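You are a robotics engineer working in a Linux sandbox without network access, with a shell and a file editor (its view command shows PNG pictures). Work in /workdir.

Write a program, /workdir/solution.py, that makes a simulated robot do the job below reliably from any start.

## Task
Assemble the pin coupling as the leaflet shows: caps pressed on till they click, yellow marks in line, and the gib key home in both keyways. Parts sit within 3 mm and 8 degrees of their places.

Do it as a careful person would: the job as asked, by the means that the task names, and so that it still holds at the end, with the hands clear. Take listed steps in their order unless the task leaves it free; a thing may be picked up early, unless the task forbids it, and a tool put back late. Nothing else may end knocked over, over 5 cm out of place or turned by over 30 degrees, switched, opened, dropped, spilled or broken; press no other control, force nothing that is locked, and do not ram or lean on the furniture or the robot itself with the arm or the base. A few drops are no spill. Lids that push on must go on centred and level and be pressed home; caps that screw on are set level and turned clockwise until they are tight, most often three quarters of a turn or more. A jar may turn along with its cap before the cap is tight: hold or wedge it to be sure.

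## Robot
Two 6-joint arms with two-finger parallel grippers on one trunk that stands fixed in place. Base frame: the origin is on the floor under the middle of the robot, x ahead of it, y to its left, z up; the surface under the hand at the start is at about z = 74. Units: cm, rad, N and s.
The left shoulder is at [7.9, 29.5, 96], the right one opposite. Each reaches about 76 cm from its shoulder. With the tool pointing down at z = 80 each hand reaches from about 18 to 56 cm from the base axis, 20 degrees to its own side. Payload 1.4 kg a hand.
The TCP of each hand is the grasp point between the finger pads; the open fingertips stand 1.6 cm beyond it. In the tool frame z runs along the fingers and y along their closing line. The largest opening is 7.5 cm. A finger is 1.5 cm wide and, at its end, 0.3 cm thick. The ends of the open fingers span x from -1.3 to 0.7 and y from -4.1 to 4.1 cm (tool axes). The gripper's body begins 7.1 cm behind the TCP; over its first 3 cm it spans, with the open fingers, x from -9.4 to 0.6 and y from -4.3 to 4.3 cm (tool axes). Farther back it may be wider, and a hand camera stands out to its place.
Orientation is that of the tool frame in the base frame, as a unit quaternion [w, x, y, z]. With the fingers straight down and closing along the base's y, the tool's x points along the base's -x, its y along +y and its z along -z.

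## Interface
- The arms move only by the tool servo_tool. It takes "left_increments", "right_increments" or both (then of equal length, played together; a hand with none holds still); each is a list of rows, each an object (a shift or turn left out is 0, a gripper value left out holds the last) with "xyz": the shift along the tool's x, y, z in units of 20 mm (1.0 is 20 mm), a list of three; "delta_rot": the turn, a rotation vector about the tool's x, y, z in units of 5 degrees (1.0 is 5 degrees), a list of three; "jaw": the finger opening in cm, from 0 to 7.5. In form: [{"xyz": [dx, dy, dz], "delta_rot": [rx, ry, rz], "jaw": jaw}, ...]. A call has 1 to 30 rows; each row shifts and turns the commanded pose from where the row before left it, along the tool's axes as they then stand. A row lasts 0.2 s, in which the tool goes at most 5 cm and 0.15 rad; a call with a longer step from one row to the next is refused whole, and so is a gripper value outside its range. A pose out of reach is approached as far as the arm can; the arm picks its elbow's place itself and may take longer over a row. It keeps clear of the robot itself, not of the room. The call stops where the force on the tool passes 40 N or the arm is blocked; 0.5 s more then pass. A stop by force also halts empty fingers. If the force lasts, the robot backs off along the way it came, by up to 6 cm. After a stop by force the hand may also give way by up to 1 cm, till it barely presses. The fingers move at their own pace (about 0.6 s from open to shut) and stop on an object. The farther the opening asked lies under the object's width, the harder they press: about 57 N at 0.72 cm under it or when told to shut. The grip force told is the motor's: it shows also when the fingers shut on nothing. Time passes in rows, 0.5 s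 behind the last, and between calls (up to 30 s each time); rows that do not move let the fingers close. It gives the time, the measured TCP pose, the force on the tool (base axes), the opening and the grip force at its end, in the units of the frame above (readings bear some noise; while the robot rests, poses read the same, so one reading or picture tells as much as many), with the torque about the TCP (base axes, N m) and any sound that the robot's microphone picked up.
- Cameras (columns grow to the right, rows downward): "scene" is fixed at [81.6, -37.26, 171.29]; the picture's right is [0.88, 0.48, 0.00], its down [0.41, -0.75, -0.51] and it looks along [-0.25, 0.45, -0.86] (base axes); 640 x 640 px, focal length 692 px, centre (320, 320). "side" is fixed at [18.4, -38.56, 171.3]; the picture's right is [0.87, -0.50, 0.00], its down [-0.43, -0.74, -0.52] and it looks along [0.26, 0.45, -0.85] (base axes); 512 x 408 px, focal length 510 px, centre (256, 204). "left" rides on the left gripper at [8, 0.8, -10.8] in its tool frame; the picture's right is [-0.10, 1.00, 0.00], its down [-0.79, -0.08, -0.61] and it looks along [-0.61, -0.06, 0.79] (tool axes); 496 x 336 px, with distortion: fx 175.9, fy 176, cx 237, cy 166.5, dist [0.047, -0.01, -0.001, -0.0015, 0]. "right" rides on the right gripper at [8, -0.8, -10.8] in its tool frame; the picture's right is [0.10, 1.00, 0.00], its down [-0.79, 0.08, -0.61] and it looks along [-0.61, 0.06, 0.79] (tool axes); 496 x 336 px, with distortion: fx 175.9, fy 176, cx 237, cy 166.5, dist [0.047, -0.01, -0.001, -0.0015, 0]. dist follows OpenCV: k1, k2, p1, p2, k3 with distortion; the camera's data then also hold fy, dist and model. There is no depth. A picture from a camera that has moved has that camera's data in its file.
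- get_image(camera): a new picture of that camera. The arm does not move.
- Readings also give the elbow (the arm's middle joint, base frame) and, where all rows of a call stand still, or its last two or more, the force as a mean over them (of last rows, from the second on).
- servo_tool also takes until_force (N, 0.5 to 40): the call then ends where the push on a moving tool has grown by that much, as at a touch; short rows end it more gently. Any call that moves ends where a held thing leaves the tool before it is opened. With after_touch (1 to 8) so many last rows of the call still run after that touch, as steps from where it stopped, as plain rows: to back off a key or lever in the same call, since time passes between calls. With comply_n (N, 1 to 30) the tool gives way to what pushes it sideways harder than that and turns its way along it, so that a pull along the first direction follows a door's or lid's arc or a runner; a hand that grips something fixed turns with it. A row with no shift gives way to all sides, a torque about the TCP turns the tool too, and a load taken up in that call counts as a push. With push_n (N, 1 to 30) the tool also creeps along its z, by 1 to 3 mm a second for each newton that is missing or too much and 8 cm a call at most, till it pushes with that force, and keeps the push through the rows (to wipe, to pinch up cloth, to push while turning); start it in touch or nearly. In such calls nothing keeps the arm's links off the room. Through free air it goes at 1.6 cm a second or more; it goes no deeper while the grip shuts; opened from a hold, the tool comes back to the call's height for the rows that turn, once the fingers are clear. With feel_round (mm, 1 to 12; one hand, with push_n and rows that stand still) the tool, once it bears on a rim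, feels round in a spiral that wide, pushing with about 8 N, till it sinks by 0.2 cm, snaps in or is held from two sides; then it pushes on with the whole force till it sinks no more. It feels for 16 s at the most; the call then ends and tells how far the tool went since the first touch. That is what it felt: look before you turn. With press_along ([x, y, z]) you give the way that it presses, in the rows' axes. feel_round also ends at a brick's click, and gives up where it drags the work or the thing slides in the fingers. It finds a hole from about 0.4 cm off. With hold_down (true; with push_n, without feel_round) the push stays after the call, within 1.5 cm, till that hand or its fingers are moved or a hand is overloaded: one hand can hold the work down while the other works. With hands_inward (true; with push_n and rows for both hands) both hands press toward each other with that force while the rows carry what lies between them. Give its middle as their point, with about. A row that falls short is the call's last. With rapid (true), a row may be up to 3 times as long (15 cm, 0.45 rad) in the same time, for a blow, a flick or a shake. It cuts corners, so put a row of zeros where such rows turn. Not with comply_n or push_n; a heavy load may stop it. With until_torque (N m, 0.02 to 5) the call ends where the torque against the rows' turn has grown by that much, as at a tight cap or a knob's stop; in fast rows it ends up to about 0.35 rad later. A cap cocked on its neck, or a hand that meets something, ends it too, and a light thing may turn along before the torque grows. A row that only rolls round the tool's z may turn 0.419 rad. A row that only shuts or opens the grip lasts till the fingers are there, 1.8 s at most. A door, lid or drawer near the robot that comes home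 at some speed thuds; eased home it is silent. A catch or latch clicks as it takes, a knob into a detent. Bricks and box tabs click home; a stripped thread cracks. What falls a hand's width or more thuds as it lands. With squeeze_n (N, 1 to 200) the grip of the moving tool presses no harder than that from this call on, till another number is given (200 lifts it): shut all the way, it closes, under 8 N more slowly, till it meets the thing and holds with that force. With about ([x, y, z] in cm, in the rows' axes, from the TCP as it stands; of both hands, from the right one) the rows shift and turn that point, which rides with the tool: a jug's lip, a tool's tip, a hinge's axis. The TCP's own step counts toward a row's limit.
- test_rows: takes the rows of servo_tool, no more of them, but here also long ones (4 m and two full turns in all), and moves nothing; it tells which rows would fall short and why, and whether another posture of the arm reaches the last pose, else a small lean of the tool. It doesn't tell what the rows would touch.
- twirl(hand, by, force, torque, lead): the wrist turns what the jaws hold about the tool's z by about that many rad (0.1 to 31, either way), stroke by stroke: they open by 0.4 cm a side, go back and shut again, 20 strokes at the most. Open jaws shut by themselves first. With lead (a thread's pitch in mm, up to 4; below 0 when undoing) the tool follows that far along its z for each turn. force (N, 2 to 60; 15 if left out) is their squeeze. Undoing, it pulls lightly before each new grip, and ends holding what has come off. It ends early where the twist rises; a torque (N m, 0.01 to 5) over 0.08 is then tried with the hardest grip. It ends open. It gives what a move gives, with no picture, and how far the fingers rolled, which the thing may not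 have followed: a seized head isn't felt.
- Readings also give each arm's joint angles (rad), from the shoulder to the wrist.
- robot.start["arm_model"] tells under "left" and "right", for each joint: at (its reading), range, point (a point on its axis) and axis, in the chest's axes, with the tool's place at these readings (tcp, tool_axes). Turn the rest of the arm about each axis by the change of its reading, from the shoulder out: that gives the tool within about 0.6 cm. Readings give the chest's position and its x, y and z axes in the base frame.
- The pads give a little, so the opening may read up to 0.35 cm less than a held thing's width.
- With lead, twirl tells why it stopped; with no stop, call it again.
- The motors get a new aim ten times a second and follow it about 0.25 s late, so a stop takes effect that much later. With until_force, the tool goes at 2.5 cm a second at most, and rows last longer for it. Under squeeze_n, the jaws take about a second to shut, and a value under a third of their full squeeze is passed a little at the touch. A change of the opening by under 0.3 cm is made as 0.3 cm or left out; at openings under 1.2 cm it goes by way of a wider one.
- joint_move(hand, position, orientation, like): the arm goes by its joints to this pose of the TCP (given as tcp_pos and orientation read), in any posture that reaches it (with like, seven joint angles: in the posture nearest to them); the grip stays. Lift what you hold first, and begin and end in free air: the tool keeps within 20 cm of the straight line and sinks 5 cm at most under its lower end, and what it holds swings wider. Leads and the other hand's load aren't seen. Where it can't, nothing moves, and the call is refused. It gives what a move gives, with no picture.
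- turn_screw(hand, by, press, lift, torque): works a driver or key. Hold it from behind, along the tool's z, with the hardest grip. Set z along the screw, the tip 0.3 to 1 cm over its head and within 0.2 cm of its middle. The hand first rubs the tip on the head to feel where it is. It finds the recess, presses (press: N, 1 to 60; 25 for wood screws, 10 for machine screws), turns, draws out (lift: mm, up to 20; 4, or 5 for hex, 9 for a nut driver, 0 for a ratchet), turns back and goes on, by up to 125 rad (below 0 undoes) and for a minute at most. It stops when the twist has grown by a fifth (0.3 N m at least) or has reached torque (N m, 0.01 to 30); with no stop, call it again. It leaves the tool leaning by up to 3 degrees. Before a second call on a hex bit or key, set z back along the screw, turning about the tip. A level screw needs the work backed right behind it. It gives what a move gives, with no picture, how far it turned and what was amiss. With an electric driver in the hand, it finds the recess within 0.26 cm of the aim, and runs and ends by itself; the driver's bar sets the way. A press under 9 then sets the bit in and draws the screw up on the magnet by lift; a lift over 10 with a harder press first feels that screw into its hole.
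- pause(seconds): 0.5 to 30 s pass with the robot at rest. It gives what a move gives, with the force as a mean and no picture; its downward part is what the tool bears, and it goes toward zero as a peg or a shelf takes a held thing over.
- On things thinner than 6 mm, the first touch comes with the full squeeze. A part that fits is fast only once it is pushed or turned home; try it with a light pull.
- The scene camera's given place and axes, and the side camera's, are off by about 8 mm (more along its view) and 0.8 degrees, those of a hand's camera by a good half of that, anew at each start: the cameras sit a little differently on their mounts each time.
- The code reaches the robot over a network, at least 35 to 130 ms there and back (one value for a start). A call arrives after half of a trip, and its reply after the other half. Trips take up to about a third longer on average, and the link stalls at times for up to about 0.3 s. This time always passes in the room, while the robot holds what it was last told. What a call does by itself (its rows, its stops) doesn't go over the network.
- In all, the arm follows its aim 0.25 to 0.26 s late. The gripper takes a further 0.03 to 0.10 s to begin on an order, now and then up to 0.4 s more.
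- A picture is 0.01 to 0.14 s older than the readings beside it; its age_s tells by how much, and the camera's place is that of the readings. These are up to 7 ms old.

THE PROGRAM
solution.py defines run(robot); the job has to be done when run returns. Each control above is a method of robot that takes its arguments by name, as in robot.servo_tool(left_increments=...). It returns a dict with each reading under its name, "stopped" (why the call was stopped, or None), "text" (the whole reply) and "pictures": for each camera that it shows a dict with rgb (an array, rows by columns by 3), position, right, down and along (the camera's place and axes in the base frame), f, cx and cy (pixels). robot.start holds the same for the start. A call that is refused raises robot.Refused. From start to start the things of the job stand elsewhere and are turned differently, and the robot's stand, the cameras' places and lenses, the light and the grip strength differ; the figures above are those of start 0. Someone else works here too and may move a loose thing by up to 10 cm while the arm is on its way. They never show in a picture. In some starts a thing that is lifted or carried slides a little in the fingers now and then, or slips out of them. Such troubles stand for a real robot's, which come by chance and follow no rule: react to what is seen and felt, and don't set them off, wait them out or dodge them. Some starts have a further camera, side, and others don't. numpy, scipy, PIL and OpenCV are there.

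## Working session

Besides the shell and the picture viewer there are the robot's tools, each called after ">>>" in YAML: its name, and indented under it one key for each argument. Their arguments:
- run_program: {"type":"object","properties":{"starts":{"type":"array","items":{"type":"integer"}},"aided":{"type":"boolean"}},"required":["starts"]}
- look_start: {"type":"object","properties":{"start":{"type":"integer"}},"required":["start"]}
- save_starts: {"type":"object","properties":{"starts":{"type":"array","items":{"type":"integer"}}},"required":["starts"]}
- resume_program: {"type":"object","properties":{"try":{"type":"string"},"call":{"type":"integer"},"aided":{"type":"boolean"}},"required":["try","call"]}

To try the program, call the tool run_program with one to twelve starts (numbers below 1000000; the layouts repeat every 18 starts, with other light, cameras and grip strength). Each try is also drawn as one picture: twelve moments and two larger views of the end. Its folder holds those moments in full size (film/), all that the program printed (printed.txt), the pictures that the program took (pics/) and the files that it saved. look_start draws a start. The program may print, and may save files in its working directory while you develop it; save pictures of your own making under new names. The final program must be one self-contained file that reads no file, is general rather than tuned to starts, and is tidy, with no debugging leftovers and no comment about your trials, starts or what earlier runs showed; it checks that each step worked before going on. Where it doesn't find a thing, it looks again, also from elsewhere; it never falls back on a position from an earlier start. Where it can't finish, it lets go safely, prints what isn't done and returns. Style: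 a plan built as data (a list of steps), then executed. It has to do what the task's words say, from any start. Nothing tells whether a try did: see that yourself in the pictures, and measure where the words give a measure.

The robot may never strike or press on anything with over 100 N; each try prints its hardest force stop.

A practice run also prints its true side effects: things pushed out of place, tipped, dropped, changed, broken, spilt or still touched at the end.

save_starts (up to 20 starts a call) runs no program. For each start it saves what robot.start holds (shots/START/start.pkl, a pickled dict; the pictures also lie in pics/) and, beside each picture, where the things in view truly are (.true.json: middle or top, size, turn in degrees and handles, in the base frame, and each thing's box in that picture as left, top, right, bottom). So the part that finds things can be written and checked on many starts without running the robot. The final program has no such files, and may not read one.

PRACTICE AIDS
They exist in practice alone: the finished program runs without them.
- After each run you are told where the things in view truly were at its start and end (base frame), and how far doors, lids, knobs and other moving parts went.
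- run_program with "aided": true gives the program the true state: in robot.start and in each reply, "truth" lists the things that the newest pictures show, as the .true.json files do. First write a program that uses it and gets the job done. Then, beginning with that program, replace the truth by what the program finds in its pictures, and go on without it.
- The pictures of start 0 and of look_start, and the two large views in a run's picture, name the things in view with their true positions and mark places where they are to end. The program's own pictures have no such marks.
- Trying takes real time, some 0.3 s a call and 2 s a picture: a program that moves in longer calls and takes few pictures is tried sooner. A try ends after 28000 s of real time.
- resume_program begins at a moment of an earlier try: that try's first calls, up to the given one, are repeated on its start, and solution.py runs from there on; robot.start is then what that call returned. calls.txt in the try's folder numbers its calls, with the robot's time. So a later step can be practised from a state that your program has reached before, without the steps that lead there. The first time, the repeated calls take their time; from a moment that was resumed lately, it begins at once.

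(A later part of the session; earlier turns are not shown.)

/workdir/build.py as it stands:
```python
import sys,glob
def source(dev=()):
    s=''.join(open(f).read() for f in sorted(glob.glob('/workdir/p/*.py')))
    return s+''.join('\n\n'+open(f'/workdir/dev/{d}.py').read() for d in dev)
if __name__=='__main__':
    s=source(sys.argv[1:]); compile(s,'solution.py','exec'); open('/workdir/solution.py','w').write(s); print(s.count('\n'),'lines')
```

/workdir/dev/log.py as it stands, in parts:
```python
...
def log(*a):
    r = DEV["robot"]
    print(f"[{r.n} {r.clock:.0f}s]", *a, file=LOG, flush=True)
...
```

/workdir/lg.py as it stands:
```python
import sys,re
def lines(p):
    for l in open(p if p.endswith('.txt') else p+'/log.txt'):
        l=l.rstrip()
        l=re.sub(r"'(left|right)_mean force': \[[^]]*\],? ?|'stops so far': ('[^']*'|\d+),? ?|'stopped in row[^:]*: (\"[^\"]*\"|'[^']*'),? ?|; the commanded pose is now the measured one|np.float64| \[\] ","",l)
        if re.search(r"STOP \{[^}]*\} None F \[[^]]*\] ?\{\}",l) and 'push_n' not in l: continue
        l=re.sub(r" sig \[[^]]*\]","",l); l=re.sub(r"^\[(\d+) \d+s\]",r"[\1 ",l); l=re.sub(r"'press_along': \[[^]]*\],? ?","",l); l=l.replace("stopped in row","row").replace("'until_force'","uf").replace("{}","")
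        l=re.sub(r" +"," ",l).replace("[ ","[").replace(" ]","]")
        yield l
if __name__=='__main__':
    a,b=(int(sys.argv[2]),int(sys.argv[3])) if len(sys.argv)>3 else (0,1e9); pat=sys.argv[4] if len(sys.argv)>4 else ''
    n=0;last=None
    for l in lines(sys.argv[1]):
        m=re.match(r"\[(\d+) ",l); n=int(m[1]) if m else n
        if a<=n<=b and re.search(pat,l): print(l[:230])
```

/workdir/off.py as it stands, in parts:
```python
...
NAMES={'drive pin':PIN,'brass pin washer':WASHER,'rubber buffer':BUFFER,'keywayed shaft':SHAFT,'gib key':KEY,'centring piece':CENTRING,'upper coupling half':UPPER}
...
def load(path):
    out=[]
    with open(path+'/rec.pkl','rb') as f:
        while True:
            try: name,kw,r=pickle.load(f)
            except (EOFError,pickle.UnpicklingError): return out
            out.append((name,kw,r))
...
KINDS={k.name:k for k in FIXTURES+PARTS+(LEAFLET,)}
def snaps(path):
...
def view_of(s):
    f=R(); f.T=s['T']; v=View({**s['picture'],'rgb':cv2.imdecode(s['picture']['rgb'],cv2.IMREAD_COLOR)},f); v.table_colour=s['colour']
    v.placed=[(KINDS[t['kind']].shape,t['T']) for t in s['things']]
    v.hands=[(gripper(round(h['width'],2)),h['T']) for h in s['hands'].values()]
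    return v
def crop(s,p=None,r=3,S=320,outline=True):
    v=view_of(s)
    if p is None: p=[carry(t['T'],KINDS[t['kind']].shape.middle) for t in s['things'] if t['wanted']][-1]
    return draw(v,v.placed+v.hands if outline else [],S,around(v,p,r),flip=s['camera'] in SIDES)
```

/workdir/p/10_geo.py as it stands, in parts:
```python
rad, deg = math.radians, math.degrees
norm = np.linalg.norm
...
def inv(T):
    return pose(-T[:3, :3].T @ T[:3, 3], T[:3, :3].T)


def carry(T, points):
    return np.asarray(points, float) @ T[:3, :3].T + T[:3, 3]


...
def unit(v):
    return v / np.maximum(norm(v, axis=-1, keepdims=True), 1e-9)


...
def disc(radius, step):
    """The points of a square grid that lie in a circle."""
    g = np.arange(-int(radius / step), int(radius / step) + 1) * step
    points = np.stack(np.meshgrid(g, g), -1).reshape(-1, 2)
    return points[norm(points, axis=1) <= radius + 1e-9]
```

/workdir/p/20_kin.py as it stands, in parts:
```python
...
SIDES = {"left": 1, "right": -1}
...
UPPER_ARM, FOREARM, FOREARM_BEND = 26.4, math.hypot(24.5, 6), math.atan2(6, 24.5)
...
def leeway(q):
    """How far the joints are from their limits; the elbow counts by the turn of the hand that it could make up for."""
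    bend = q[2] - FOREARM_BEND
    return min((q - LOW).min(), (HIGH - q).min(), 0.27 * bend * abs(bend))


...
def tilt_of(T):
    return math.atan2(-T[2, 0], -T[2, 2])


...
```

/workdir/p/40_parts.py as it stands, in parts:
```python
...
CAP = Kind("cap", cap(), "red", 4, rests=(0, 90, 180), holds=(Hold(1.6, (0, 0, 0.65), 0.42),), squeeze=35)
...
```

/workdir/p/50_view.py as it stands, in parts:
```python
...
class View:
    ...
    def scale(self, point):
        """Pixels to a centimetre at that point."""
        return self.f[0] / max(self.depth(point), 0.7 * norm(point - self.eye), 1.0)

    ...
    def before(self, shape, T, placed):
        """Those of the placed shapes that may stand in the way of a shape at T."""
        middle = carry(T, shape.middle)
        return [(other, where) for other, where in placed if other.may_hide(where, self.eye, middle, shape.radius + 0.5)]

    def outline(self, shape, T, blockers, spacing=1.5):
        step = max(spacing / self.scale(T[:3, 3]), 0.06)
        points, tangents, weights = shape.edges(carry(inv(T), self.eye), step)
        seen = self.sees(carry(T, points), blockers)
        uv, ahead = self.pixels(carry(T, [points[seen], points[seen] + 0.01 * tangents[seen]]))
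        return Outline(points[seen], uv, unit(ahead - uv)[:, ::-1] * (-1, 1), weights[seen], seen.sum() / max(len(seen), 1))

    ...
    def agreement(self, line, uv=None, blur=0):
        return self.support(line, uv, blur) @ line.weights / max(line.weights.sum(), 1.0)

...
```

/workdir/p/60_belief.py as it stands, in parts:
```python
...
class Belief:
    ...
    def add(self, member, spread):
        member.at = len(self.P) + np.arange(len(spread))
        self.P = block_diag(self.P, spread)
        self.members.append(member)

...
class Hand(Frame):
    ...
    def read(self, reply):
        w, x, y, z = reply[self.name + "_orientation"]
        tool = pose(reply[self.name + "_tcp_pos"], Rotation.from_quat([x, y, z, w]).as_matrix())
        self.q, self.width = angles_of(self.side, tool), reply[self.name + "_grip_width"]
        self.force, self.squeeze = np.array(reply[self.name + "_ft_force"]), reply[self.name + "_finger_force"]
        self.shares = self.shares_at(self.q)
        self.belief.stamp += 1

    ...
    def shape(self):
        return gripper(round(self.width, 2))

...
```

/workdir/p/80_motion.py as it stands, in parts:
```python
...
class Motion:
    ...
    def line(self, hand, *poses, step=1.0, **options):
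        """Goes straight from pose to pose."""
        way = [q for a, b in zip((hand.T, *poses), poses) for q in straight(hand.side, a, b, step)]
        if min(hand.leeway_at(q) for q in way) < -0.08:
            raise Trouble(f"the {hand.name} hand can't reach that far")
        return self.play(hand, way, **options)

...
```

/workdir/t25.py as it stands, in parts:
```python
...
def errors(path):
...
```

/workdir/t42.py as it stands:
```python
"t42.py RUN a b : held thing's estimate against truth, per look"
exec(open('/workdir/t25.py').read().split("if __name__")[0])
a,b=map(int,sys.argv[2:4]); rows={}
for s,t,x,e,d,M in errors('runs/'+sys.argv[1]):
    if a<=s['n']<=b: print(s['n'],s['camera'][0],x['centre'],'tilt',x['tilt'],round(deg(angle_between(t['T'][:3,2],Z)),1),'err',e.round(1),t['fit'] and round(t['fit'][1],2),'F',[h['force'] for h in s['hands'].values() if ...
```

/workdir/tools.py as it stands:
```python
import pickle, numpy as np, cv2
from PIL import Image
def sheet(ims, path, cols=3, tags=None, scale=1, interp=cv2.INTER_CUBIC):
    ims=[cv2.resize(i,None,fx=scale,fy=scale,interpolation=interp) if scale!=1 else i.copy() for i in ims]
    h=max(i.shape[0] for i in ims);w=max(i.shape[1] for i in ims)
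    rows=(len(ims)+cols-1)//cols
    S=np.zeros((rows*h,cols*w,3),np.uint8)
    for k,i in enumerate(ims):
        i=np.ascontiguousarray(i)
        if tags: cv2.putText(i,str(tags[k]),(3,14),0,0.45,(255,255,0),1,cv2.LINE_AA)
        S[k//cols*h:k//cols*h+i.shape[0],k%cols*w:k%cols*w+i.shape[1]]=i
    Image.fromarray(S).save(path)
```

```bash
cd /workdir; cat > t46.py <<'E'
"in-hand movement before any contact: where the true middle shows in the own camera (pixel box centre from truth) and true tilt"
exec(open('/workdir/off.py').read())
NAMES['red retaining cap']=CAP
import glob,re
for p in sorted(glob.glob('runs/011_start*/snap.pkl')):
    p=p[:-9]; L=open(p+'/log.txt').read(); ss=snaps(p); out=[]; N=0
    picks=[int(m[1]) for m in re.finditer(r"\[(\d+) \d+s\] +picked",L)]; stops=[int(m[1]) for m in re.finditer(r"\[(\d+) \d+s\] +(STOP \{'until_force': 8.0\} stop|insert|TROUBLE)",L)]
    for a in picks:
        b=min([x for x in stops if x>a]+[1e9]); row=[]
        for s in ss:
            if a<s['n']<b and s['hands'].get(s['camera'],{}).get('held'):
                t=[t for t in s['things'] if t['state']=='held'][0]; k=KINDS[t['kind']]; v=view_of(s)
                if not row: L0=inv(s['T'])@t['before']
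                T=s['T']@L0; line=v.outline(k.shape,T,v.before(k.shape,T,[x for x in v.placed if x[1] is not t['T']]+v.hands),1.0)
                offs=disc(7,.25); sc=v.agreement(line,line.uv+offs[:,None],0)
                c=[x for x in s['truth'] if NAMES.get(x['name']) is k]; x=min(c,key=lambda x:norm(T[:3,3]-x['centre'])) if c else {'tilt':-1}
                row.append((*(offs[sc.argmax()]/v.scale(T[:3,3])*10),x['tilt']))
        if row:
            row=np.array(row); N+=1
            if abs(row[:,:2]).max()>1.2 or np.ptp(row[1:,2] if len(row)>1 else [0])>3 or 4<row[-1,2]<80: out.append(f"{a} {k.name[:3]} "+' '.join(f"{r[0]:.1f},{r[1]:.1f}/{r[2]:.0f}" for r in row))
    print(p[-2:],N); print(*['   '+o for o in out],sep='\n')
E
python3 t46.py 2>&1 | cut -c1-140
```

```text
54 30
   101 pin 0.0,-0.9/0 -0.5,-1.8/0 -0.2,-2.1/0 -1.2,-1.2/0 -0.2,-2.1/1
   155 pin -0.9,-0.7/0 -1.2,-0.9/0 -1.4,-0.5/0 -1.2,-0.5/0
   219 was -0.2,-2.6/0 0.0,-1.3/1 0.0,-0.9/1 0.0,-0.6/1 0.0,-0.9/1
   293 was 0.0,-6.0/46 -0.6,-5.6/47
   371 buf 0.4,-0.8/0 0.4,-1.5/2 0.6,-1.5/2 0.8,0.0/2 0.0,-0.6/2 1.7,-0.2/2
   414 cap 0.4,0.9/4 0.4,0.6/1 0.6,2.4/1 0.2,-1.3/1 0.4,0.6/2 0.4,0.4/0 0.6,1.3/2 0.4,0.4/1 0.6,1.1/0 0.4,0.2/1 0.6,0.6/0 0.2,2.8/-1 0.4,3.0
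   431 cap 0.0,0.2/1 0.4,2.0/1 0.0,-1.7/1 0.0,0.0/2 0.2,-0.2/0 0.0,0.9/2 0.0,-0.2/1 0.2,0.7/0 0.0,-0.4/1 0.2,0.0/0 -0.2,0.4/-1 0.0,0.4/-1 -0
   448 cap 1.1,0.7/1 0.7,-2.6/1 0.9,-0.9/2 0.9,-0.9/0 1.1,-0.2/2 0.7,-1.1/1 0.7,0.0/0 0.7,-1.1/1 1.1,-0.7/0 0.9,0.7/-1 0.4,0.9/-1 0.7,1.3/-1
   465 cap 0.4,-0.6/1 0.6,1.1/2 0.6,1.1/0 0.9,1.9/2 0.4,1.1/1 0.9,1.7/0 0.6,0.9/1 0.9,1.1/0 0.4,3.5/-1 0.6,3.9/-1 0.6,3.9/-1 0.6,3.9/-1 0.6,
   482 cap -0.4,0.2/2 -0.2,0.2/0 0.0,0.9/2 -0.7,0.0/1 -0.2,0.7/0 -0.4,-0.2/1 -0.2,0.2/0 -0.4,2.2/-1 -0.2,2.6/-1 -0.2,2.8/-1 -0.2,2.8/-1 -0.2
   499 cap 0.2,0.0/0 0.2,1.3/2 0.0,0.2/1 0.4,0.9/0 0.0,-0.2/1 0.4,0.4/0 0.0,0.9/-1 0.4,0.7/-1 0.0,2.0/-1 0.2,2.0/-1 0.2,2.0/-1
   517 cap 0.2,0.0/2 0.0,-0.7/1 0.2,0.2/0 0.2,-0.9/1 0.2,-0.4/0 0.2,1.3/-1 0.2,1.5/-1 0.2,1.7/-1 0.4,1.7/-1 0.2,1.5/-1
   534 cap 0.0,0.2/1 0.2,0.9/0 0.0,-0.2/1 0.2,0.4/0 -0.2,0.9/-1 0.2,0.7/-1 0.0,2.2/-1 0.0,2.2/-1 0.0,2.2/-1
   551 cap 0.4,1.8/0 0.0,0.7/1 0.2,1.3/0 -0.2,2.0/-1 -0.2,3.1/-1 -0.2,3.1/-1 0.0,3.1/-1 -0.2,-5.7/-1
   569 cap 0.0,-0.4/1 0.2,0.2/0 -0.2,0.7/-1 0.0,0.4/-1 -0.2,1.8/-1 -0.2,1.8/-1 -0.2,1.8/-1
   586 cap 0.0,0.2/0 -0.4,0.7/-1 0.0,0.4/-1 0.2,1.7/-1 0.2,1.7/-1 0.0,1.7/-1
   605 cap -0.4,-0.7/-1 0.7,-1.3/-1 -0.2,0.0/-1 -0.2,0.2/-1 -0.4,0.0/-1
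   663 cap -0.7,-1.8/-1 -0.4,-1.8/-1 0.0,-0.7/-1 -0.4,-0.9/-1 0.0,-1.1/-1
   848 gib 0.7,0.5/4 1.0,1.2/1 0.5,5.0/1 0.7,-0.7/1 0.5,-1.0/1
   887 gib 2.0,1.5/18 1.5,1.5/17 1.7,1.1/17
55 11
   34 cen -0.2,-1.3/1 0.0,-1.5/1 0.0,-1.5/1 -0.2,-1.3/1 0.0,-1.5/1
   71 pin -0.6,-1.3/0 -0.4,-1.3/2 -0.4,-1.3/1 -0.4,-1.3/1
   274 buf -0.2,2.3/1 0.0,2.5/1 0.0,2.7/2 0.8,2.3/0 0.8,2.3/1
   313 cap 1.3,0.0/7 0.7,-1.1/-1 0.7,-1.1/-1 0.4,-0.4/-1
   360 upp 2.6,5.4/1 2.6,5.4/1
   380 upp -2.5,-2.3/1 -2.5,-2.5/2 -2.5,-2.7/0 -2.5,-2.7/0 -2.5,-2.7/0 -2.7,-2.7/0
   433 sha -1.3,-0.9/1 -0.2,-1.1/2 -0.2,-0.9/2 -0.2,-0.9/2 -0.2,-0.9/2 -0.2,-0.9/1
   522 gib 0.2,-1.5/20 0.2,0.0/20
57 32
   38 cen -0.2,-1.6/1 -0.2,-1.2/0 -0.8,-1.4/0 -0.2,-1.4/2 -0.2,-1.4/2
   145 pin 0.4,-1.0/1 1.0,-1.0/1 0.8,-1.9/1 0.8,-1.7/1
   213 pin -0.4,-1.2/0 -0.6,-1.4/1 -0.6,-1.4/1
   269 pin 0.2,-1.7/1 0.7,-1.1/1 0.4,-0.9/1 0.7,-1.7/1 0.4,-1.7/1
   345 was 0.2,-5.0/1 0.4,0.0/1 0.0,-5.6/2 1.0,0.0/8 -2.2,-4.8/7 0.8,-0.6/5
   434 was 0.8,0.2/3 0.0,-0.2/3 1.4,0.4/3 -0.6,0.0/3 1.5,0.4/3 1.2,0.6/3
   488 was -1.0,-1.6/0 0.6,0.2/2 0.4,0.2/1 0.4,0.2/1
   670 buf 0.0,0.6/1 -0.6,-0.2/9 -0.2,0.4/9 0.0,0.0/4
   705 buf 0.0,0.2/0 0.4,-0.2/1 1.2,0.0/1 -0.6,4.9/13 -0.2,0.8/13 -0.2,0.2/13
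   748 buf 0.2,0.2/1 -0.4,1.2/2 -1.0,1.4/2 2.2,1.4/2 0.2,0.6/1 0.0,0.0/3
   817 cap -0.4,1.0/1 -0.4,0.6/1 -0.2,-1.6/1 -0.6,-0.6/1 0.0,-0.6/0 -0.4,-0.2/0 -0.8,0.8/0 -0.4,1.2/1 -0.4,-1.4/1 -0.6,-0.2/1 -0.2,-0.2/1 -0
   834 cap 0.2,-0.6/1 0.8,-2.6/1 0.0,-1.8/1 0.6,-1.4/0 0.2,-1.0/0 -0.4,-0.4/0 0.0,0.2/1 1.0,-2.2/1 0.2,-1.0/1 0.4,-1.2/1 0.0,-1.2/-1 0.2,-0.
   851 cap 0.2,0.0/1 0.0,1.2/1 0.4,1.0/0 0.2,1.6/0 -0.4,2.6/0 0.0,3.0/1 0.2,0.2/1 0.0,1.4/1 0.2,1.6/1 0.2,1.4/-1 0.2,1.8/-1 0.2,2.0/-1 0.2,2
   868 cap -0.4,-0.2/1 0.2,-0.2/0 -0.2,0.2/0 -0.6,1.2/0 -0.2,1.8/1 -0.2,-1.0/1 -0.4,0.2/1 0.0,0.4/1 -0.2,-0.2/-1 0.0,0.4/-1 0.0,0.6/-1 0.0,0
   889 cap -0.2,1.0/0 -0.2,1.6/0 -1.0,2.4/0 -0.6,3.0/1 -0.6,0.2/1 -0.6,1.4/1 -0.4,1.4/1 -0.6,1.0/-1 -0.2,1.0/-1 -0.4,1.8/-1 -0.4,1.8/-1
   906 cap -0.2,-0.4/0 -0.6,0.6/0 0.0,1.0/1 0.0,-1.6/1 -0.2,-0.4/1 0.2,-0.4/1 -0.2,-0.8/-1 0.2,-0.2/-1 0.0,0.0/-1 0.0,0.0/-1
   940 cap -0.2,1.0/1 0.0,-1.6/1 -0.2,-0.6/1 0.0,-0.6/1 0.0,-1.0/-1 0.2,-0.2/-1 0.2,0.0/-1 0.2,0.0/-1
   959 cap -0.6,-0.2/1 -0.8,0.8/1 -0.6,0.8/1 -1.0,0.2/-1 -0.4,0.0/-1 -1.2,1.2/-1 -0.6,1.0/-1
   1091 cap 0.0,-2.2/-1 -0.2,-2.7/-1 -0.6,-2.7/-1
   1161 upp 0.2,-1.9/1 0.4,-1.7/0 0.4,-1.9/0 0.4,-1.7/0 0.4,-1.9/0 0.4,-1.9/0
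   1209 sha -0.2,-1.4/0 0.0,-2.0/2
   1342 gib -0.9,0.0/1 -1.1,-0.2/0 -0.9,0.0/0 -0.7,-1.1/1 -1.1,-3.1/1 -0.7,-3.3/1
58 17
   67 pin -0.2,-1.2/1 0.0,-1.2/1 -0.2,-1.2/1
   117 pin 0.2,-0.9/0 0.2,-1.1/0 0.0,-1.5/0
   218 was 0.0,-1.2/0 -0.2,-1.0/1 -0.2,-0.8/1 0.0,-0.8/1 -0.2,-0.8/1
   263 was 0.0,-1.4/0 -0.2,-0.8/1 0.0,-1.0/1 0.0,-1.0/1 0.0,-1.2/1 0.0,-1.4/1
   322 was 0.2,-2.0/0 0.4,-1.4/1 0.2,-1.2/1
   382 was 1.4,5.4/2 -0.8,-0.4/2 0.8,-0.8/2 0.4,-0.4/2 0.6,-0.2/2 0.4,-0.2/2
   423 buf -0.4,-1.4/0 0.4,-1.6/1 0.2,-1.4/1 -0.2,-1.4/1 0.0,-1.4/2
   458 buf -0.2,1.7/0 -0.8,1.4/1 0.8,1.9/0
   619 upp -1.8,-1.1/0 -2.0,-1.1/0 -1.8,-1.1/0 -1.8,-1.1/0 -2.0,-1.1/0 -1.8,-1.1/0 -2.0,-1.1/0
   670 sha -0.6,-1.6/1 -0.6,-1.4/1 -0.6,-1.4/0 -0.6,-1.2/0 -0.6,-1.4/0
59 16
   91 pin -0.2,-1.3/0 -0.2,-1.5/1 0.0,-0.7/1 0.0,-0.4/1
   334 was -0.8,0.0/0 -1.4,-0.2/2 -0.8,-0.2/1
   359 buf 0.2,-0.4/0 -0.8,1.5/3 0.0,1.0/2 0.2,1.0/2 0.2,0.2/2 0.0,0.4/2
   430 buf 0.2,1.3/0 -0.6,1.0/1 -0.6,1.3/1 -1.3,1.0/0
   463 cap 0.2,-1.5/0 0.2,-1.7/0 0.0,-1.5/0 0.2,-1.5/0 0.0,-1.5/0
   497 cap -1.0,-1.0/0 0.0,-2.5/0 -0.4,-1.7/0 -0.4,-1.7/0 -0.2,-1.7/0
   531 cap 0.2,-1.3/0 0.6,-1.7/-1 0.4,-1.7/-1
   559 upp -1.6,-1.6/0 -1.6,-1.6/1 -1.6,-1.6/0 -1.6,-1.6/0 -1.8,-1.8/0 -1.8,-1.8/1
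   635 gib 1.2,0.5/2 1.2,0.5/3 0.9,0.9/2 1.2,-2.5/2
60 26
   33 cen 0.0,-0.9/1 -0.4,-1.3/2 -0.4,-1.1/1 -0.4,-1.3/1 -0.2,-0.9/1 -0.4,-1.3/1
   206 pin -0.6,-1.1/0 -0.6,-1.1/0 -0.6,-1.3/0 -0.6,-1.3/0 -0.6,-1.1/0
   248 pin 0.2,-0.2/1 0.2,-0.7/1 0.4,-1.3/1
   303 pin 1.1,-1.9/0 1.1,-1.7/0 1.3,-1.9/0 1.3,-1.5/0 1.1,-1.7/0
   420 buf 0.2,-0.6/1 -0.2,-1.5/2 -0.2,-1.5/2 -0.2,-1.3/1
   461 cap -0.4,1.7/0 1.9,1.7/5 1.7,0.0/6 1.7,2.5/7 1.9,0.6/5 2.1,-0.2/2 1.7,0.6/5 1.7,0.2/6 1.9,-0.8/1 1.9,0.0/3 1.9,2.5/7 0.0,4.0/-1 -0.2,
   480 cap -2.3,4.8/5 2.9,2.7/6 -0.8,5.4/7 2.9,3.1/5 -0.8,0.0/2 3.1,3.1/5 2.9,2.5/6 -0.8,-0.4/1 -0.8,-0.4/3 -0.4,5.2/7 -4.4,3.5/-1 -3.8,4.4/
   498 cap -1.7,4.1/6 -1.0,4.1/7 -0.4,2.1/5 -0.8,2.9/2 -1.0,3.3/5 -0.6,1.9/6 -1.0,2.9/1 -0.4,2.9/3 -1.0,4.3/7 -2.1,5.4/-1 -1.4,5.6/-1 -2.5,5
   516 cap -1.0,1.9/7 3.1,4.2/5 -0.6,1.0/2 3.6,4.2/5 0.0,4.0/6 -0.6,0.8/1 -0.4,0.6/3 0.0,5.8/7 -3.6,4.6/-1 -3.6,4.6/-1 -2.9,5.0/-1 -3.6,4.6/
   534 cap 3.1,4.2/5 -0.6,1.0/2 -0.6,1.2/5 3.3,3.5/6 -0.6,0.6/1 -0.2,0.6/3 0.0,5.8/7 -3.5,4.6/-1 -2.5,5.2/-1 -2.9,5.0/-1 -3.5,4.6/-1 -2.5,5.
   552 cap -1.3,1.5/2 2.7,4.6/5 -0.6,4.2/6 -1.3,1.3/1 -1.0,1.3/3 -1.5,5.7/7 -3.8,4.4/-1 -3.6,4.6/-1 -2.9,5.0/-1 -3.6,4.6/-1 -2.9,5.0/-1
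   570 cap 3.3,3.8/5 0.0,3.3/6 -0.6,0.4/1 -0.4,0.2/3 -0.4,5.6/7 -4.0,4.2/-1 -3.6,4.6/-1 -3.6,4.6/-1 -3.6,4.6/-1 -2.9,5.0/-1
   588 cap 2.1,4.8/6 -1.7,2.1/1 -1.2,2.1/3 -1.9,3.3/7 -2.9,5.0/-1 -3.5,4.6/-1 -3.5,4.6/-1 -3.5,4.6/-1 -3.5,4.6/-1
   606 cap -1.3,1.5/1 -1.0,1.5/3 -1.9,2.9/7 -3.5,4.6/-1 -3.5,4.6/-1 -2.9,5.0/-1 -3.5,4.6/-1 -2.9,5.0/-1
   624 cap -0.4,1.9/3 -1.0,3.1/7 -2.9,5.0/-1 -2.9,5.0/-1 -2.5,5.2/-1 -2.9,5.0/-1 -2.5,5.2/-1
   642 cap -0.2,5.2/7 -4.2,4.0/-1 -3.6,4.6/-1 -3.6,4.6/-1 -3.6,4.6/-1 -3.6,4.6/-1
   661 cap 0.2,-2.1/-1 -0.8,-1.3/-1 0.0,-1.7/-1 -0.8,-1.1/-1 -0.8,-1.1/-1
   697 cap 0.0,-1.7/-1 -0.2,-1.3/-1 0.2,-0.6/-1 -0.2,-0.6/-1 0.2,-1.3/-1
   787 cap -0.4,-1.3/-1 -0.6,-0.9/-1 0.6,-1.5/-1 0.4,-1.3/-1 0.9,-1.1/-1
   896 sha 0.4,-2.0/1 0.2,-1.8/2 0.7,-1.8/1 0.9,-1.8/1
   980 gib 0.7,-0.9/20 0.4,-0.4/18 0.4,-0.2/18
61 15
   36 cen 0.2,-1.3/0 0.2,-1.3/1 0.2,-1.1/1
   63 pin -0.7,-1.1/0 -0.7,-1.6/1 -0.4,-1.3/0 -0.4,-1.6/0
   205 was -0.4,-1.5/1 -1.1,-0.6/1 -1.1,-1.5/1
   247 was -0.8,-1.3/0 -1.0,-1.0/2 -0.6,-1.0/2
   299 buf -1.7,1.9/1 -2.2,2.4/1 -1.9,2.8/2 -0.2,2.4/13 0.4,2.4/11
   373 buf 0.6,-1.9/0 0.0,-0.2/1 0.2,-2.2/1 0.0,-2.2/1
62 30
   66 pin 0.2,-0.4/0 0.2,-1.1/1 0.4,-1.1/1 0.4,-4.5/1
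   126 pin -0.2,-1.1/0 0.2,-1.3/0 -0.2,-1.1/0
   187 was -0.2,-0.4/0 -0.2,-1.5/1 -0.2,-1.5/1
   232 was 0.0,-1.2/0 0.2,-1.7/2 0.2,-1.5/2 0.2,-1.4/2
   270 was -0.4,-1.3/0 -0.6,-1.3/1 -0.6,-1.2/1 -0.4,-1.3/1
   329 buf -1.8,1.6/1 -0.8,0.2/1 -0.8,0.2/1 -0.8,0.2/1 -1.0,0.4/1
   367 buf 0.4,2.0/2 0.2,2.4/3 0.0,3.4/3 0.4,3.4/5 -0.8,3.2/5
   407 buf -1.2,1.0/1 -1.2,0.8/1 -1.6,0.4/1 -1.0,0.4/1
   444 buf 0.8,1.0/2 -0.2,2.2/2 -0.4,2.6/2
   472 cap -0.4,0.8/0 0.0,-3.0/0 -0.4,0.0/0 -0.2,-1.2/0 -0.4,0.2/0 -0.2,1.2/0 -0.2,-2.0/0 -0.2,-1.4/0 -0.4,-0.6/0 0.2,0.0/0 0.0,0.4/0 0.2,-2
   491 cap -0.8,-1.6/0 -1.0,1.6/0 -0.8,0.2/0 -1.0,1.8/0 -0.8,2.7/0 -0.8,-0.6/0 -0.8,0.0/0 -1.2,0.8/0 -0.6,1.4/0 -0.8,1.6/0 -0.6,-0.6/0 -0.6,
   508 cap -0.8,0.6/0 -0.8,-0.8/0 -0.8,0.8/0 -0.6,1.8/0 -0.6,-1.6/0 -0.6,-1.0/0 -1.0,-0.2/0 -0.4,0.4/0 -0.6,0.6/0 -0.4,-1.6/0 -0.4,-0.2/-1 -
   525 cap -0.8,-0.8/0 -0.8,1.4/0 -0.8,1.8/0 -0.8,-1.6/0 -0.8,-1.0/0 -1.0,-0.2/0 -0.6,0.4/0 -0.8,0.6/0 -0.6,-1.6/0 -0.6,-0.4/-1 -0.6,-0.4/-1
   542 cap -0.4,0.6/0 -0.2,1.4/0 -0.2,-1.8/0 -0.2,-1.2/0 -0.6,-0.4/0 0.2,0.2/0 -0.2,0.4/0 0.0,-1.8/0 -0.2,-0.6/-1 0.0,-0.6/-1 0.0,-0.4/-1
   559 cap -0.2,0.6/0 -0.2,-2.6/0 -0.2,-2.0/0 -0.4,-1.2/0 0.0,-0.6/0 0.0,-0.2/0 0.2,-2.6/0 0.0,-1.4/-1 0.0,-1.4/-1 0.0,-1.2/-1
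   593 cap -0.4,-0.2/0 -0.6,0.6/0 -0.2,1.2/0 -0.4,1.4/0 -0.2,-1.0/0 -0.2,0.4/-1 -0.2,0.2/-1 -0.2,0.6/-1
   610 cap -0.6,-1.2/0 0.0,-0.6/0 -0.2,-0.4/0 0.0,-2.5/0 -0.2,-1.2/-1 -0.2,-1.4/-1 0.0,-1.0/-1
   627 cap 0.0,-0.2/0 -0.2,0.0/0 -0.2,-2.4/0 -0.2,-1.2/-1 -0.2,-1.2/-1 -0.2,-1.0/-1
   667 cap -0.2,-1.8/-1 -0.2,-2.0/-1 0.0,-1.6/-1
   697 cap 0.6,-1.8/-1 0.2,-1.8/-1 0.2,-1.8/-1 0.0,-1.8/-1
   729 cap 0.4,-1.4/-1 0.6,-1.6/-1 0.6,-1.4/-1 0.4,-1.4/-1
66 23
   33 cen -0.6,-4.3/43 -0.4,-3.0/44 -0.4,-3.0/43 -0.2,-3.0/43
   202 pin 0.0,-0.2/1 -0.2,0.2/0 1.4,-0.7/1 0.0,0.2/0
   268 was 0.0,-1.7/2 0.0,-1.1/3 0.2,-0.6/3 0.0,0.0/3 0.0,0.0/3
   311 was -0.4,-1.9/0 0.0,-0.4/1 0.0,-0.2/1 0.0,0.0/1 -0.2,-0.2/1
   341 was -0.2,-1.7/0 0.2,0.2/1 0.2,0.4/1 0.0,0.4/1
   368 was -0.9,-1.3/0 -0.9,0.0/0 -0.4,-0.2/3 0.0,-1.9/1 -1.1,0.2/1 -0.9,0.4/1 -1.1,0.2/1
   445 buf -0.7,-0.4/0 0.0,-0.7/1 -0.2,-1.1/9 0.0,-0.7/11 0.0,-0.2/11
   522 buf -0.2,0.4/0 -0.2,0.4/1 0.0,1.0/1 0.8,1.5/1 1.0,0.4/2
   581 cap -0.2,-1.1/5 -0.2,-1.5/-1 -0.2,-1.5/-1 0.0,-0.2/-1 0.0,-0.2/-1 0.0,-0.2/-1
   599 cap 0.4,-1.7/-1 0.2,-1.5/-1 0.4,-0.2/-1 0.4,-0.2/-1 0.4,-0.2/-1
   699 cap -0.2,-1.7/-1 -0.7,-1.1/-1 0.0,-1.7/-1
   730 cap 0.6,-1.3/-1 0.6,-0.8/-1 0.8,-1.0/-1 0.8,-1.0/-1
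   825 sha -0.5,1.5/1 -0.5,0.7/1 -1.5,-6.6/0 -1.0,0.7/1 -0.7,1.5/1 -0.7,0.7/1
   870 gib -0.4,0.2/2 -0.7,-0.4/1 -1.1,-3.3/1 -0.9,-1.3/6 -0.9,-0.4/6
   902 gib 0.4,-1.1/20 0.4,-2.2/20 0.2,-1.3/20 0.4,-1.1/16
68 23
   34 cen 1.2,-2.7/1 1.0,-3.1/0 1.2,-3.1/0 1.2,-3.3/0
   105 pin -0.4,-1.8/0 -0.7,-1.3/1 -0.9,-1.5/1 -0.9,-1.3/1
   353 was -0.6,0.4/0 0.2,0.2/1 -1.5,0.6/1 0.2,0.4/1
   383 was -0.4,-0.4/0 -3.0,-0.8/2 0.4,0.0/2 -0.4,-2.3/2
   489 buf 1.4,0.0/2 0.4,-0.4/2 0.2,-0.2/2 0.2,-0.2/1 0.2,0.0/2
   529 buf -0.9,3.5/13 -0.2,0.9/10 -0.6,1.9/0 -0.6,1.9/0 -0.6,1.9/1 2.2,3.5/2 -0.6,1.9/2 -0.6,2.2/3
   772 upp -0.2,0.0/1 0.0,-0.2/5 0.0,-0.2/1 0.0,-0.2/1 0.0,-0.2/1 0.0,-0.2/1 0.0,-0.2/1 0.0,-0.2/0
   827 sha -0.6,2.8/1 -0.6,2.4/2
69 25
   105 pin -0.4,-1.3/0 -0.2,-1.1/1 -0.2,-1.3/1 -0.2,-0.9/1 -0.2,-0.9/1
   137 pin -0.6,-1.9/0 -0.4,-1.7/0 -0.4,-2.3/1 -0.4,-1.7/1 -0.4,-2.3/1 -0.6,-2.5/0
   192 pin 0.2,0.9/1 0.2,1.4/1 0.5,0.2/0 -0.5,1.4/0
   245 pin 0.0,0.4/1 0.0,0.2/0 -0.2,0.2/0 -1.0,-1.2/0
   333 was -0.2,0.2/0 0.6,-0.2/4 0.2,0.2/6 0.2,0.2/6 0.2,0.2/6 0.2,0.0/6
   369 was 0.0,-1.5/0 0.6,0.6/1 0.4,0.9/1 0.2,0.9/1 0.0,0.9/1
   399 was -0.2,-1.9/0 -0.2,-0.2/0 -0.2,-0.2/1 0.0,0.0/1 -0.2,0.0/1 0.0,0.0/1
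   560 buf -0.4,0.0/0 -0.4,-0.4/5 -0.4,-0.4/5 -0.4,-0.6/5
   610 buf 3.9,3.1/3 -5.2,-1.3/2 -1.5,4.0/0 1.7,4.8/1 -1.7,3.9/0 -1.9,3.9/0 -1.9,5.0/1 -1.7,4.2/1
   631 buf -0.4,2.0/2 0.8,-1.0/0 1.8,-0.6/1 -0.2,-1.0/0 -0.2,-0.8/0 -0.6,-1.2/1 -0.2,-0.6/1
   771 cap 0.8,-0.6/-1 0.8,-1.6/-1 0.8,-1.4/-1 0.8,-1.4/-1
   1120 gib -0.6,3.3/5 -0.4,4.8/8 -0.2,3.3/2 -0.6,3.1/2
```

```bash
cd /workdir; python3 t42.py 011_start66 446 462 | cut -c1-100; python3 lg.py runs/011_start66 446 462 | cut -c1-110;  python3 t42.py 011_start61 303 310 | cut -c1-100
```

```text
447 l [40.2, 5.9, 76.5] tilt 0 1.1 err [ 1.4 -1.2 -0.1] 0.68 F [ 0.2  0.1 -1.9] q2 99
449 l [53.0, 1.9, 84.5] tilt 1 1.6 err [ 3.9 -1.9 -0.8] 0.74 F [ 3.8 -3.1  0.5] q2 44
450 r [53.0, 1.9, 84.5] tilt 1 10.0 err [ 1.3 -0.4  2.2] 0.68 F [ 3.8 -3.1  0.5] q2 44
452 l [53.3, 1.6, 84.1] tilt 9 1.4 err [ 1.2 -0.2  1.4] 0.54 F [ 4.6 -2.8 -0.3] q2 64
453 r [53.3, 1.6, 84.1] tilt 9 1.5 err [ 1.3 -0.1  1.5] 0.46 F [ 4.6 -2.8 -0.3] q2 64
455 l [53.2, 1.6, 83.6] tilt 11 0.5 err [ 0.8 -0.4  2.3] 0.51 F [ 5.4 -3.2 -1.1] q2 67
456 r [53.2, 1.6, 83.6] tilt 11 0.2 err [ 0.8 -0.4  2.3] 0.35 F [ 5.4 -3.2 -1.1] q2 67
458 l [53.3, 1.5, 83.7] tilt 11 0.1 err [0.8 0.  1.7] 0.51 F [-1.9  0.3  0.1] q2 67
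459 r [53.3, 1.5, 83.7] tilt 11 0.3 err [0.8 0.1 1.8] 0.3 F [-1.9  0.3  0.1] q2 67
461 l [53.5, 1.4, 82.7] tilt 12 0.8 err [1.  0.1 1.5] 0.49 F [-2.8  1.1  0.7] q2 68
462 r [53.5, 1.4, 82.7] tilt 12 0.7 err [1.  0.1 1.5] 0.37 F [-2.8  1.1  0.7] q2 68
[447 PUT buffer [53.07 1.9 80.08] (2.3,) pin
[448 watch from [-12.29 -32.41 10.49] left tilt 26 head -29
[450 SLIP buffer
[450 obs off [-3.9 3.59 37.71] lean 10.0 low:0.77/1 pin:0.41/0 buf:0.74/1 | low:0.64/1 buf:0.68/3
[451 watch from [-12.42 -32.33 10.88] left tilt 34 head -29
[453 obs off [0.11 0.3 32.92] lean 1.7 low:0.75/2 pin:0.38/1 buf:0.54/2 | low:0.64/1 buf:0.46/2
[456 obs off [-1.23 -0.01 28.72] lean 0.4 low:0.74/2 pin:0.30/0 buf:0.51/1 | low:0.66/1 buf:0.35/0
[459 obs off [-0.16 -0.55 29.24] lean 0.3 low:0.74/1 pin:0.31/0 buf:0.51/1 | low:0.65/1 buf:0.30/1
[460 STOP {uf: 8.0} row 9 (left hand): force F [-0.9 0.8 0.6]
[462 obs off [2.04 -1.52 18.95] lean 0.7 low:0.75/0 pin:0.50/1 buf:0.49/0 | low:0.65/1 buf:0.37/0
[462 insert -> True {'feel': False}
304 r [53.2, -8.7, 85.1] tilt 1 0.5 err [ 2.7  1.8 -1. ] 0.56 F [-1.4  0.8  0.3] q2 62
305 l [53.2, -8.7, 85.1] tilt 1 0.5 err [ 2.7  1.8 -1. ] None F [-1.4  0.8  0.3] q2 62
307 r [53.3, -8.8, 83.9] tilt 2 0.7 err [ 2.4  1.5 -1.5] 0.5 F [-4.3 -1.3  0.1] q2 64
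308 l [53.3, -8.8, 83.9] tilt 2 15.0 err [0.9 0.5 2.5] 0.59 F [-4.3 -1.3  0.1] q2 64
310 r [53.3, -8.8, 82.9] tilt 13 5.1 err [1.3 0.9 0.7] 0.46 F [ 1.5  1.2 -1.3] q2 86
```

```bash
cd /workdir; cat > t47.py <<'E'
"error of the held part along/across the own camera's ray, first own look near the base and the same after the watcher"
exec(open('/workdir/t25.py').read().split("if __name__")[0])
import glob,re,collections
stat=collections.defaultdict(list); ims=[];tags=[]
for p in sorted(glob.glob('runs/011_start*/snap.pkl')):
    p=p[:-9]; seen=set(); L=open(p+'/log.txt').read(); picks=[int(m[1]) for m in re.finditer(r"\[(\d+) \d+s\] +picked",L)]
    for s,t,x,e,d,M in errors(p):
        ep=max(a for a in picks if a<s['n'])
        if d>13 or ep in seen or s['hands'].get(s['camera'],{}).get('held')!=t['id'] or x['tilt']>6: continue
        seen.add(ep); H=s['hands'][s['camera']]['T']; ahead=unit(np.cross(H[:3,1],Z)); k=KINDS[t['kind']]
        stat[t['kind']].append((e@ahead,e@H[:3,1],e[2],deg(tilt_of(H))))
        if t['kind']=='buffer' and len(ims)<12 and len(stat['buffer'])%3==0:
            v=view_of(s); c=carry(t['T'],k.shape.middle)
            for o in (0,1): ims.append(crop(s,c,2,250,outline=o)); tags.append(f"{p[-2:]}:{s['n']} {e@ahead:.1f} {e[2]:.1f}"*(not o))
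for k,v in stat.items():
    v=np.array(v); print(k,len(v),'ahead/side/up median',np.median(v[:,:3],0),'mad sd',1.48*np.median(abs(v[:,:3]-np.median(v[:,:3],0)),0),'ahead pct',np.percentile(v[:,0],[3,10,90,97]))
sheet(ims,'v/a.png',6,tags)
E
python3 t47.py
```

```text
centring piece 12 ahead/side/up median [ 0.84 -0.03  0.63] mad sd [1.51 0.44 1.04] ahead pct [-1.01 -0.52  2.62  3.93]
pin 44 ahead/side/up median [ 0.38 -0.02  0.62] mad sd [0.61 0.38 0.52] ahead pct [-1.17 -0.75  1.39  1.82]
washer 36 ahead/side/up median [ 0.86 -0.01  0.63] mad sd [0.71 0.41 0.5 ] ahead pct [-0.47  0.08  1.97  2.49]
buffer 84 ahead/side/up median [ 0.85 -0.    0.32] mad sd [1.22 0.46 0.47] ahead pct [-0.73 -0.23  3.09  4.08]
upper half 12 ahead/side/up median [ 0.06 -0.26  1.07] mad sd [0.63 0.16 0.63] ahead pct [-0.43 -0.4   0.73  0.82]
shaft 12 ahead/side/up median [ 0.68 -0.28  1.09] mad sd [0.58 0.45 0.27] ahead pct [-0.18  0.05  1.62  1.77]
gib key 7 ahead/side/up median [ 1.65 -0.33  0.41] mad sd [0.64 0.44 0.84] ahead pct [0.12 0.73 2.64 2.67]
cap 1 ahead/side/up median [ 4.57  0.49 -2.25] mad sd [0. 0. 0.] ahead pct [4.57 4.57 4.57 4.57]
```

View /workdir/v/a.png

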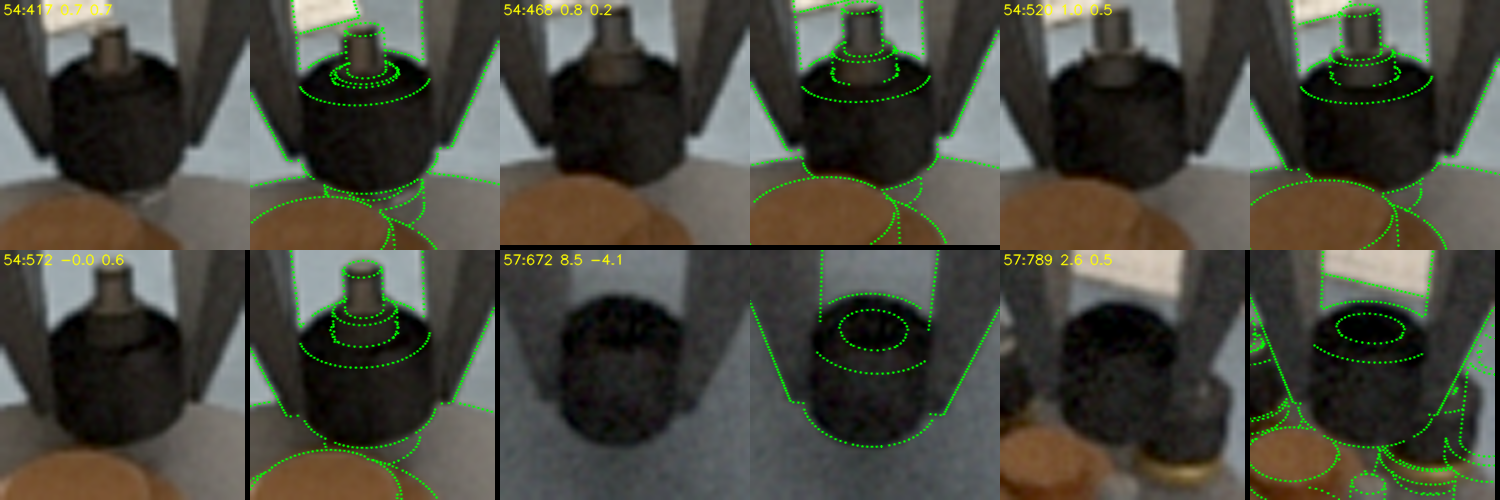

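```bash
cd /workdir; cat > t48.py <<'E'
"t48.py RUN a b : hand's pose per look relative to the wanted thing"
exec(open('/workdir/off.py').read())
a,b=map(int,sys.argv[2:4]); ss=snaps('runs/'+sys.argv[1]); rec=load('runs/'+sys.argv[1])
for s in ss:
    if a<=s['n']<=b and s['camera'] in SIDES:
        h=s['hands'][s['camera']]; ts=[t for t in s['things'] if t['wanted']]
        t=min(ts,key=lambda t:norm(t['T'][:3,3]-h['T'][:3,3])); name,kw,r=rec[s['n']-1]
        cmd=sum((np.array(x.get('xyz',[0,0,0])) for x in kw.get(s['camera']+'_increments',[])),np.zeros(3))*20
        prev=[x[2] for x in rec[:s['n']-1] if x[0]=='servo_tool'][-1]
        print(s['n'],t['kind'][:4],'tcp-thing',(h['T'][:3,3]-t['T'][:3,3]),'thing',t['T'][:3,3],t['fit'] and round(t['fit'][1],2),'cmd',(h['T'][:3,:3]@cmd).round(1),'got',((np.array(r[s['camera']+'_tcp_pos'])-prev[s['camera']+'_tcp_pos'])*10).round(1),'bend',round(deg(h['q'][2]-FOREARM_BEND)),'lee %.2f'%leeway(h['q']),str(r.get('stopped'))[:18],'reach' in r.get('text',''))
E
python3 t48.py 011_start57 165 179;python3 t48.py 011_start60 273 286; python3 t48.py 011_start61 606 618;  python3 t48.py 011_start62 292 303
```

```text
166 pin tcp-thing [-1.12 -0.31  7.4 ] thing [69.91 19.58 73.98] 0.5 cmd [ 93.1 106.4 -91.8] got [120.6  64.9 -98.8] bend 44 lee 0.16 None False
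168 pin tcp-thing [-1.1   0.41  6.33] thing [69.97 19.58 73.97] 0.47 cmd [ 2.9  6.  -9.9] got [  0.6   6.7 -10.4] bend 44 lee 0.16 None False
170 pin tcp-thing [-0.73  0.29  3.57] thing [69.7  19.31 73.85] 0.44 cmd [  2.8  -4.2 -25.8] got [  2.9  -3.8 -27. ] bend 42 lee 0.15 None False
172 pin tcp-thing [-0.96  0.21  3.24] thing [69.72 19.32 73.83] 0.4 cmd [-1.4 -1.2 -1.3] got [-2.  -1.2 -3.3] bend 44 lee 0.16 None False
174 pin tcp-thing [-0.6   0.16  3.63] thing [69.69 19.33 73.82] 0.4 cmd [1.2 2.6 2.3] got [3.7 2.7 4.4] bend 43 lee 0.15 None False
176 pin tcp-thing [-1.16  0.27  3.07] thing [69.72 19.35 73.81] 0.34 cmd [-2.6  0.7 -2.1] got [-5.   1.2 -5.2] bend 44 lee 0.16 None False
274 pin tcp-thing [-0.85 -0.24  7.48] thing [69.33 11.05 73.96] 0.44 cmd [137.8 114.7  -7.1] got [157.8  92.5 -31.9] bend 34 lee 0.10 None False
276 pin tcp-thing [-0.87 -0.    6.39] thing [69.36 11.07 73.94] 0.45 cmd [ -0.2   5.6 -10.5] got [  0.8   4.  -11.1] bend 35 lee 0.10 None False
278 pin tcp-thing [-0.87  0.26  3.8 ] thing [69.38 11.05 73.93] 0.46 cmd [ -0.2   4.4 -26.1] got [  0.6   2.6 -26.1] bend 36 lee 0.11 None False
280 pin tcp-thing [-0.89  0.28  3.26] thing [69.39 11.04 73.92] 0.46 cmd [-0.1  0.  -3.6] got [ 0.5 -0.4 -4.3] bend 36 lee 0.11 None False
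282 pin tcp-thing [-0.72  0.22  3.54] thing [69.4  11.03 73.92] 0.46 cmd [-0.6 -2.6  1.7] got [ 0.6 -2.3  1.9] bend 36 lee 0.11 None False
284 pin tcp-thing [-1.2   0.36  2.8 ] thing [69.4  11.03 73.92] 0.45 cmd [-1.8 -0.4 -1. ] got [-4.5 -0.1 -6. ] bend 37 lee 0.12 None False
607 gib  tcp-thing [-0.63  0.07  6.65] thing [67.53 -3.24 74.48] 0.61 cmd [  91.8 -152.4  -87.1] got [  77.7 -152.5 -107.5] bend 26 lee 0.05 None False
609 gib  tcp-thing [-0.75  1.89  5.06] thing [67.63 -3.54 74.49] 0.79 cmd [-0.5 14.  -8.4] got [ -0.4  16.4 -13.8] bend 21 lee 0.03 None False
611 gib  tcp-thing [-1.24  0.59  4.73] thing [67.67 -3.57 74.48] 0.81 cmd [ -6.6 -13.3  -9.5] got [ -6.6 -15.5  -5.5] bend 16 lee 0.02 None False
613 gib  tcp-thing [-1.45  0.7   3.27] thing [67.7 -3.6 74.5] 0.76 cmd [ 2.   4.1 -9. ] got [  1.    2.8 -10.8] bend 16 lee 0.02 None False
615 gib  tcp-thing [-1.53  1.27  3.9 ] thing [67.71 -3.6  74.5 ] 0.77 cmd [-1.8  4.4  5.6] got [-1.9  5.9  3.2] bend 20 lee 0.03 None False
617 gib  tcp-thing [-1.6   0.98  3.79] thing [67.72 -3.61 74.51] 0.77 cmd [-1.6 -5.8 -0.8] got [-1.9 -5.4 -0.6] bend 18 lee 0.03 None False
292 wash tcp-thing [-0.41 -0.71  3.81] thing [36.54 17.66 75.98] 0.56 cmd [-200.6  239.9  -67. ] got [ -8.7 305.1 -44. ] bend 42 lee 0.14 None False
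294 wash tcp-thing [-0.45 -0.76  2.38] thing [36.54 17.66 75.98] 0.59 cmd [ -1.4   0.2 -12.6] got [ -1.6   0.1 -14.2] bend 43 lee 0.15 None False
296 wash tcp-thing [-0.38 -0.63  1.61] thing [36.52 17.65 76.  ] 0.6 cmd [-0.8  1.  -7.8] got [-0.5  1.9 -7.4] bend 43 lee 0.15 None False
298 wash tcp-thing [-0.62 -0.7   1.15] thing [36.51 17.65 76.01] 0.68 cmd [-1.7 -0.1 -3.1] got [-2.5 -0.4 -4.1] bend 44 lee 0.16 None False
300 wash tcp-thing [-0.42 -0.39  1.55] thing [36.51 17.65 76.01] 0.6 cmd [0.8 0.9 1.6] got [2.1 2.7 4. ] bend 43 lee 0.15 None False
302 wash tcp-thing [-0.75 -0.88  0.98] thing [36.51 17.65 76.01] 0.73 cmd [-1.2 -2.6 -2.4] got [-3.2 -4.4 -5.4] bend 45 lee 0.17 None False
```

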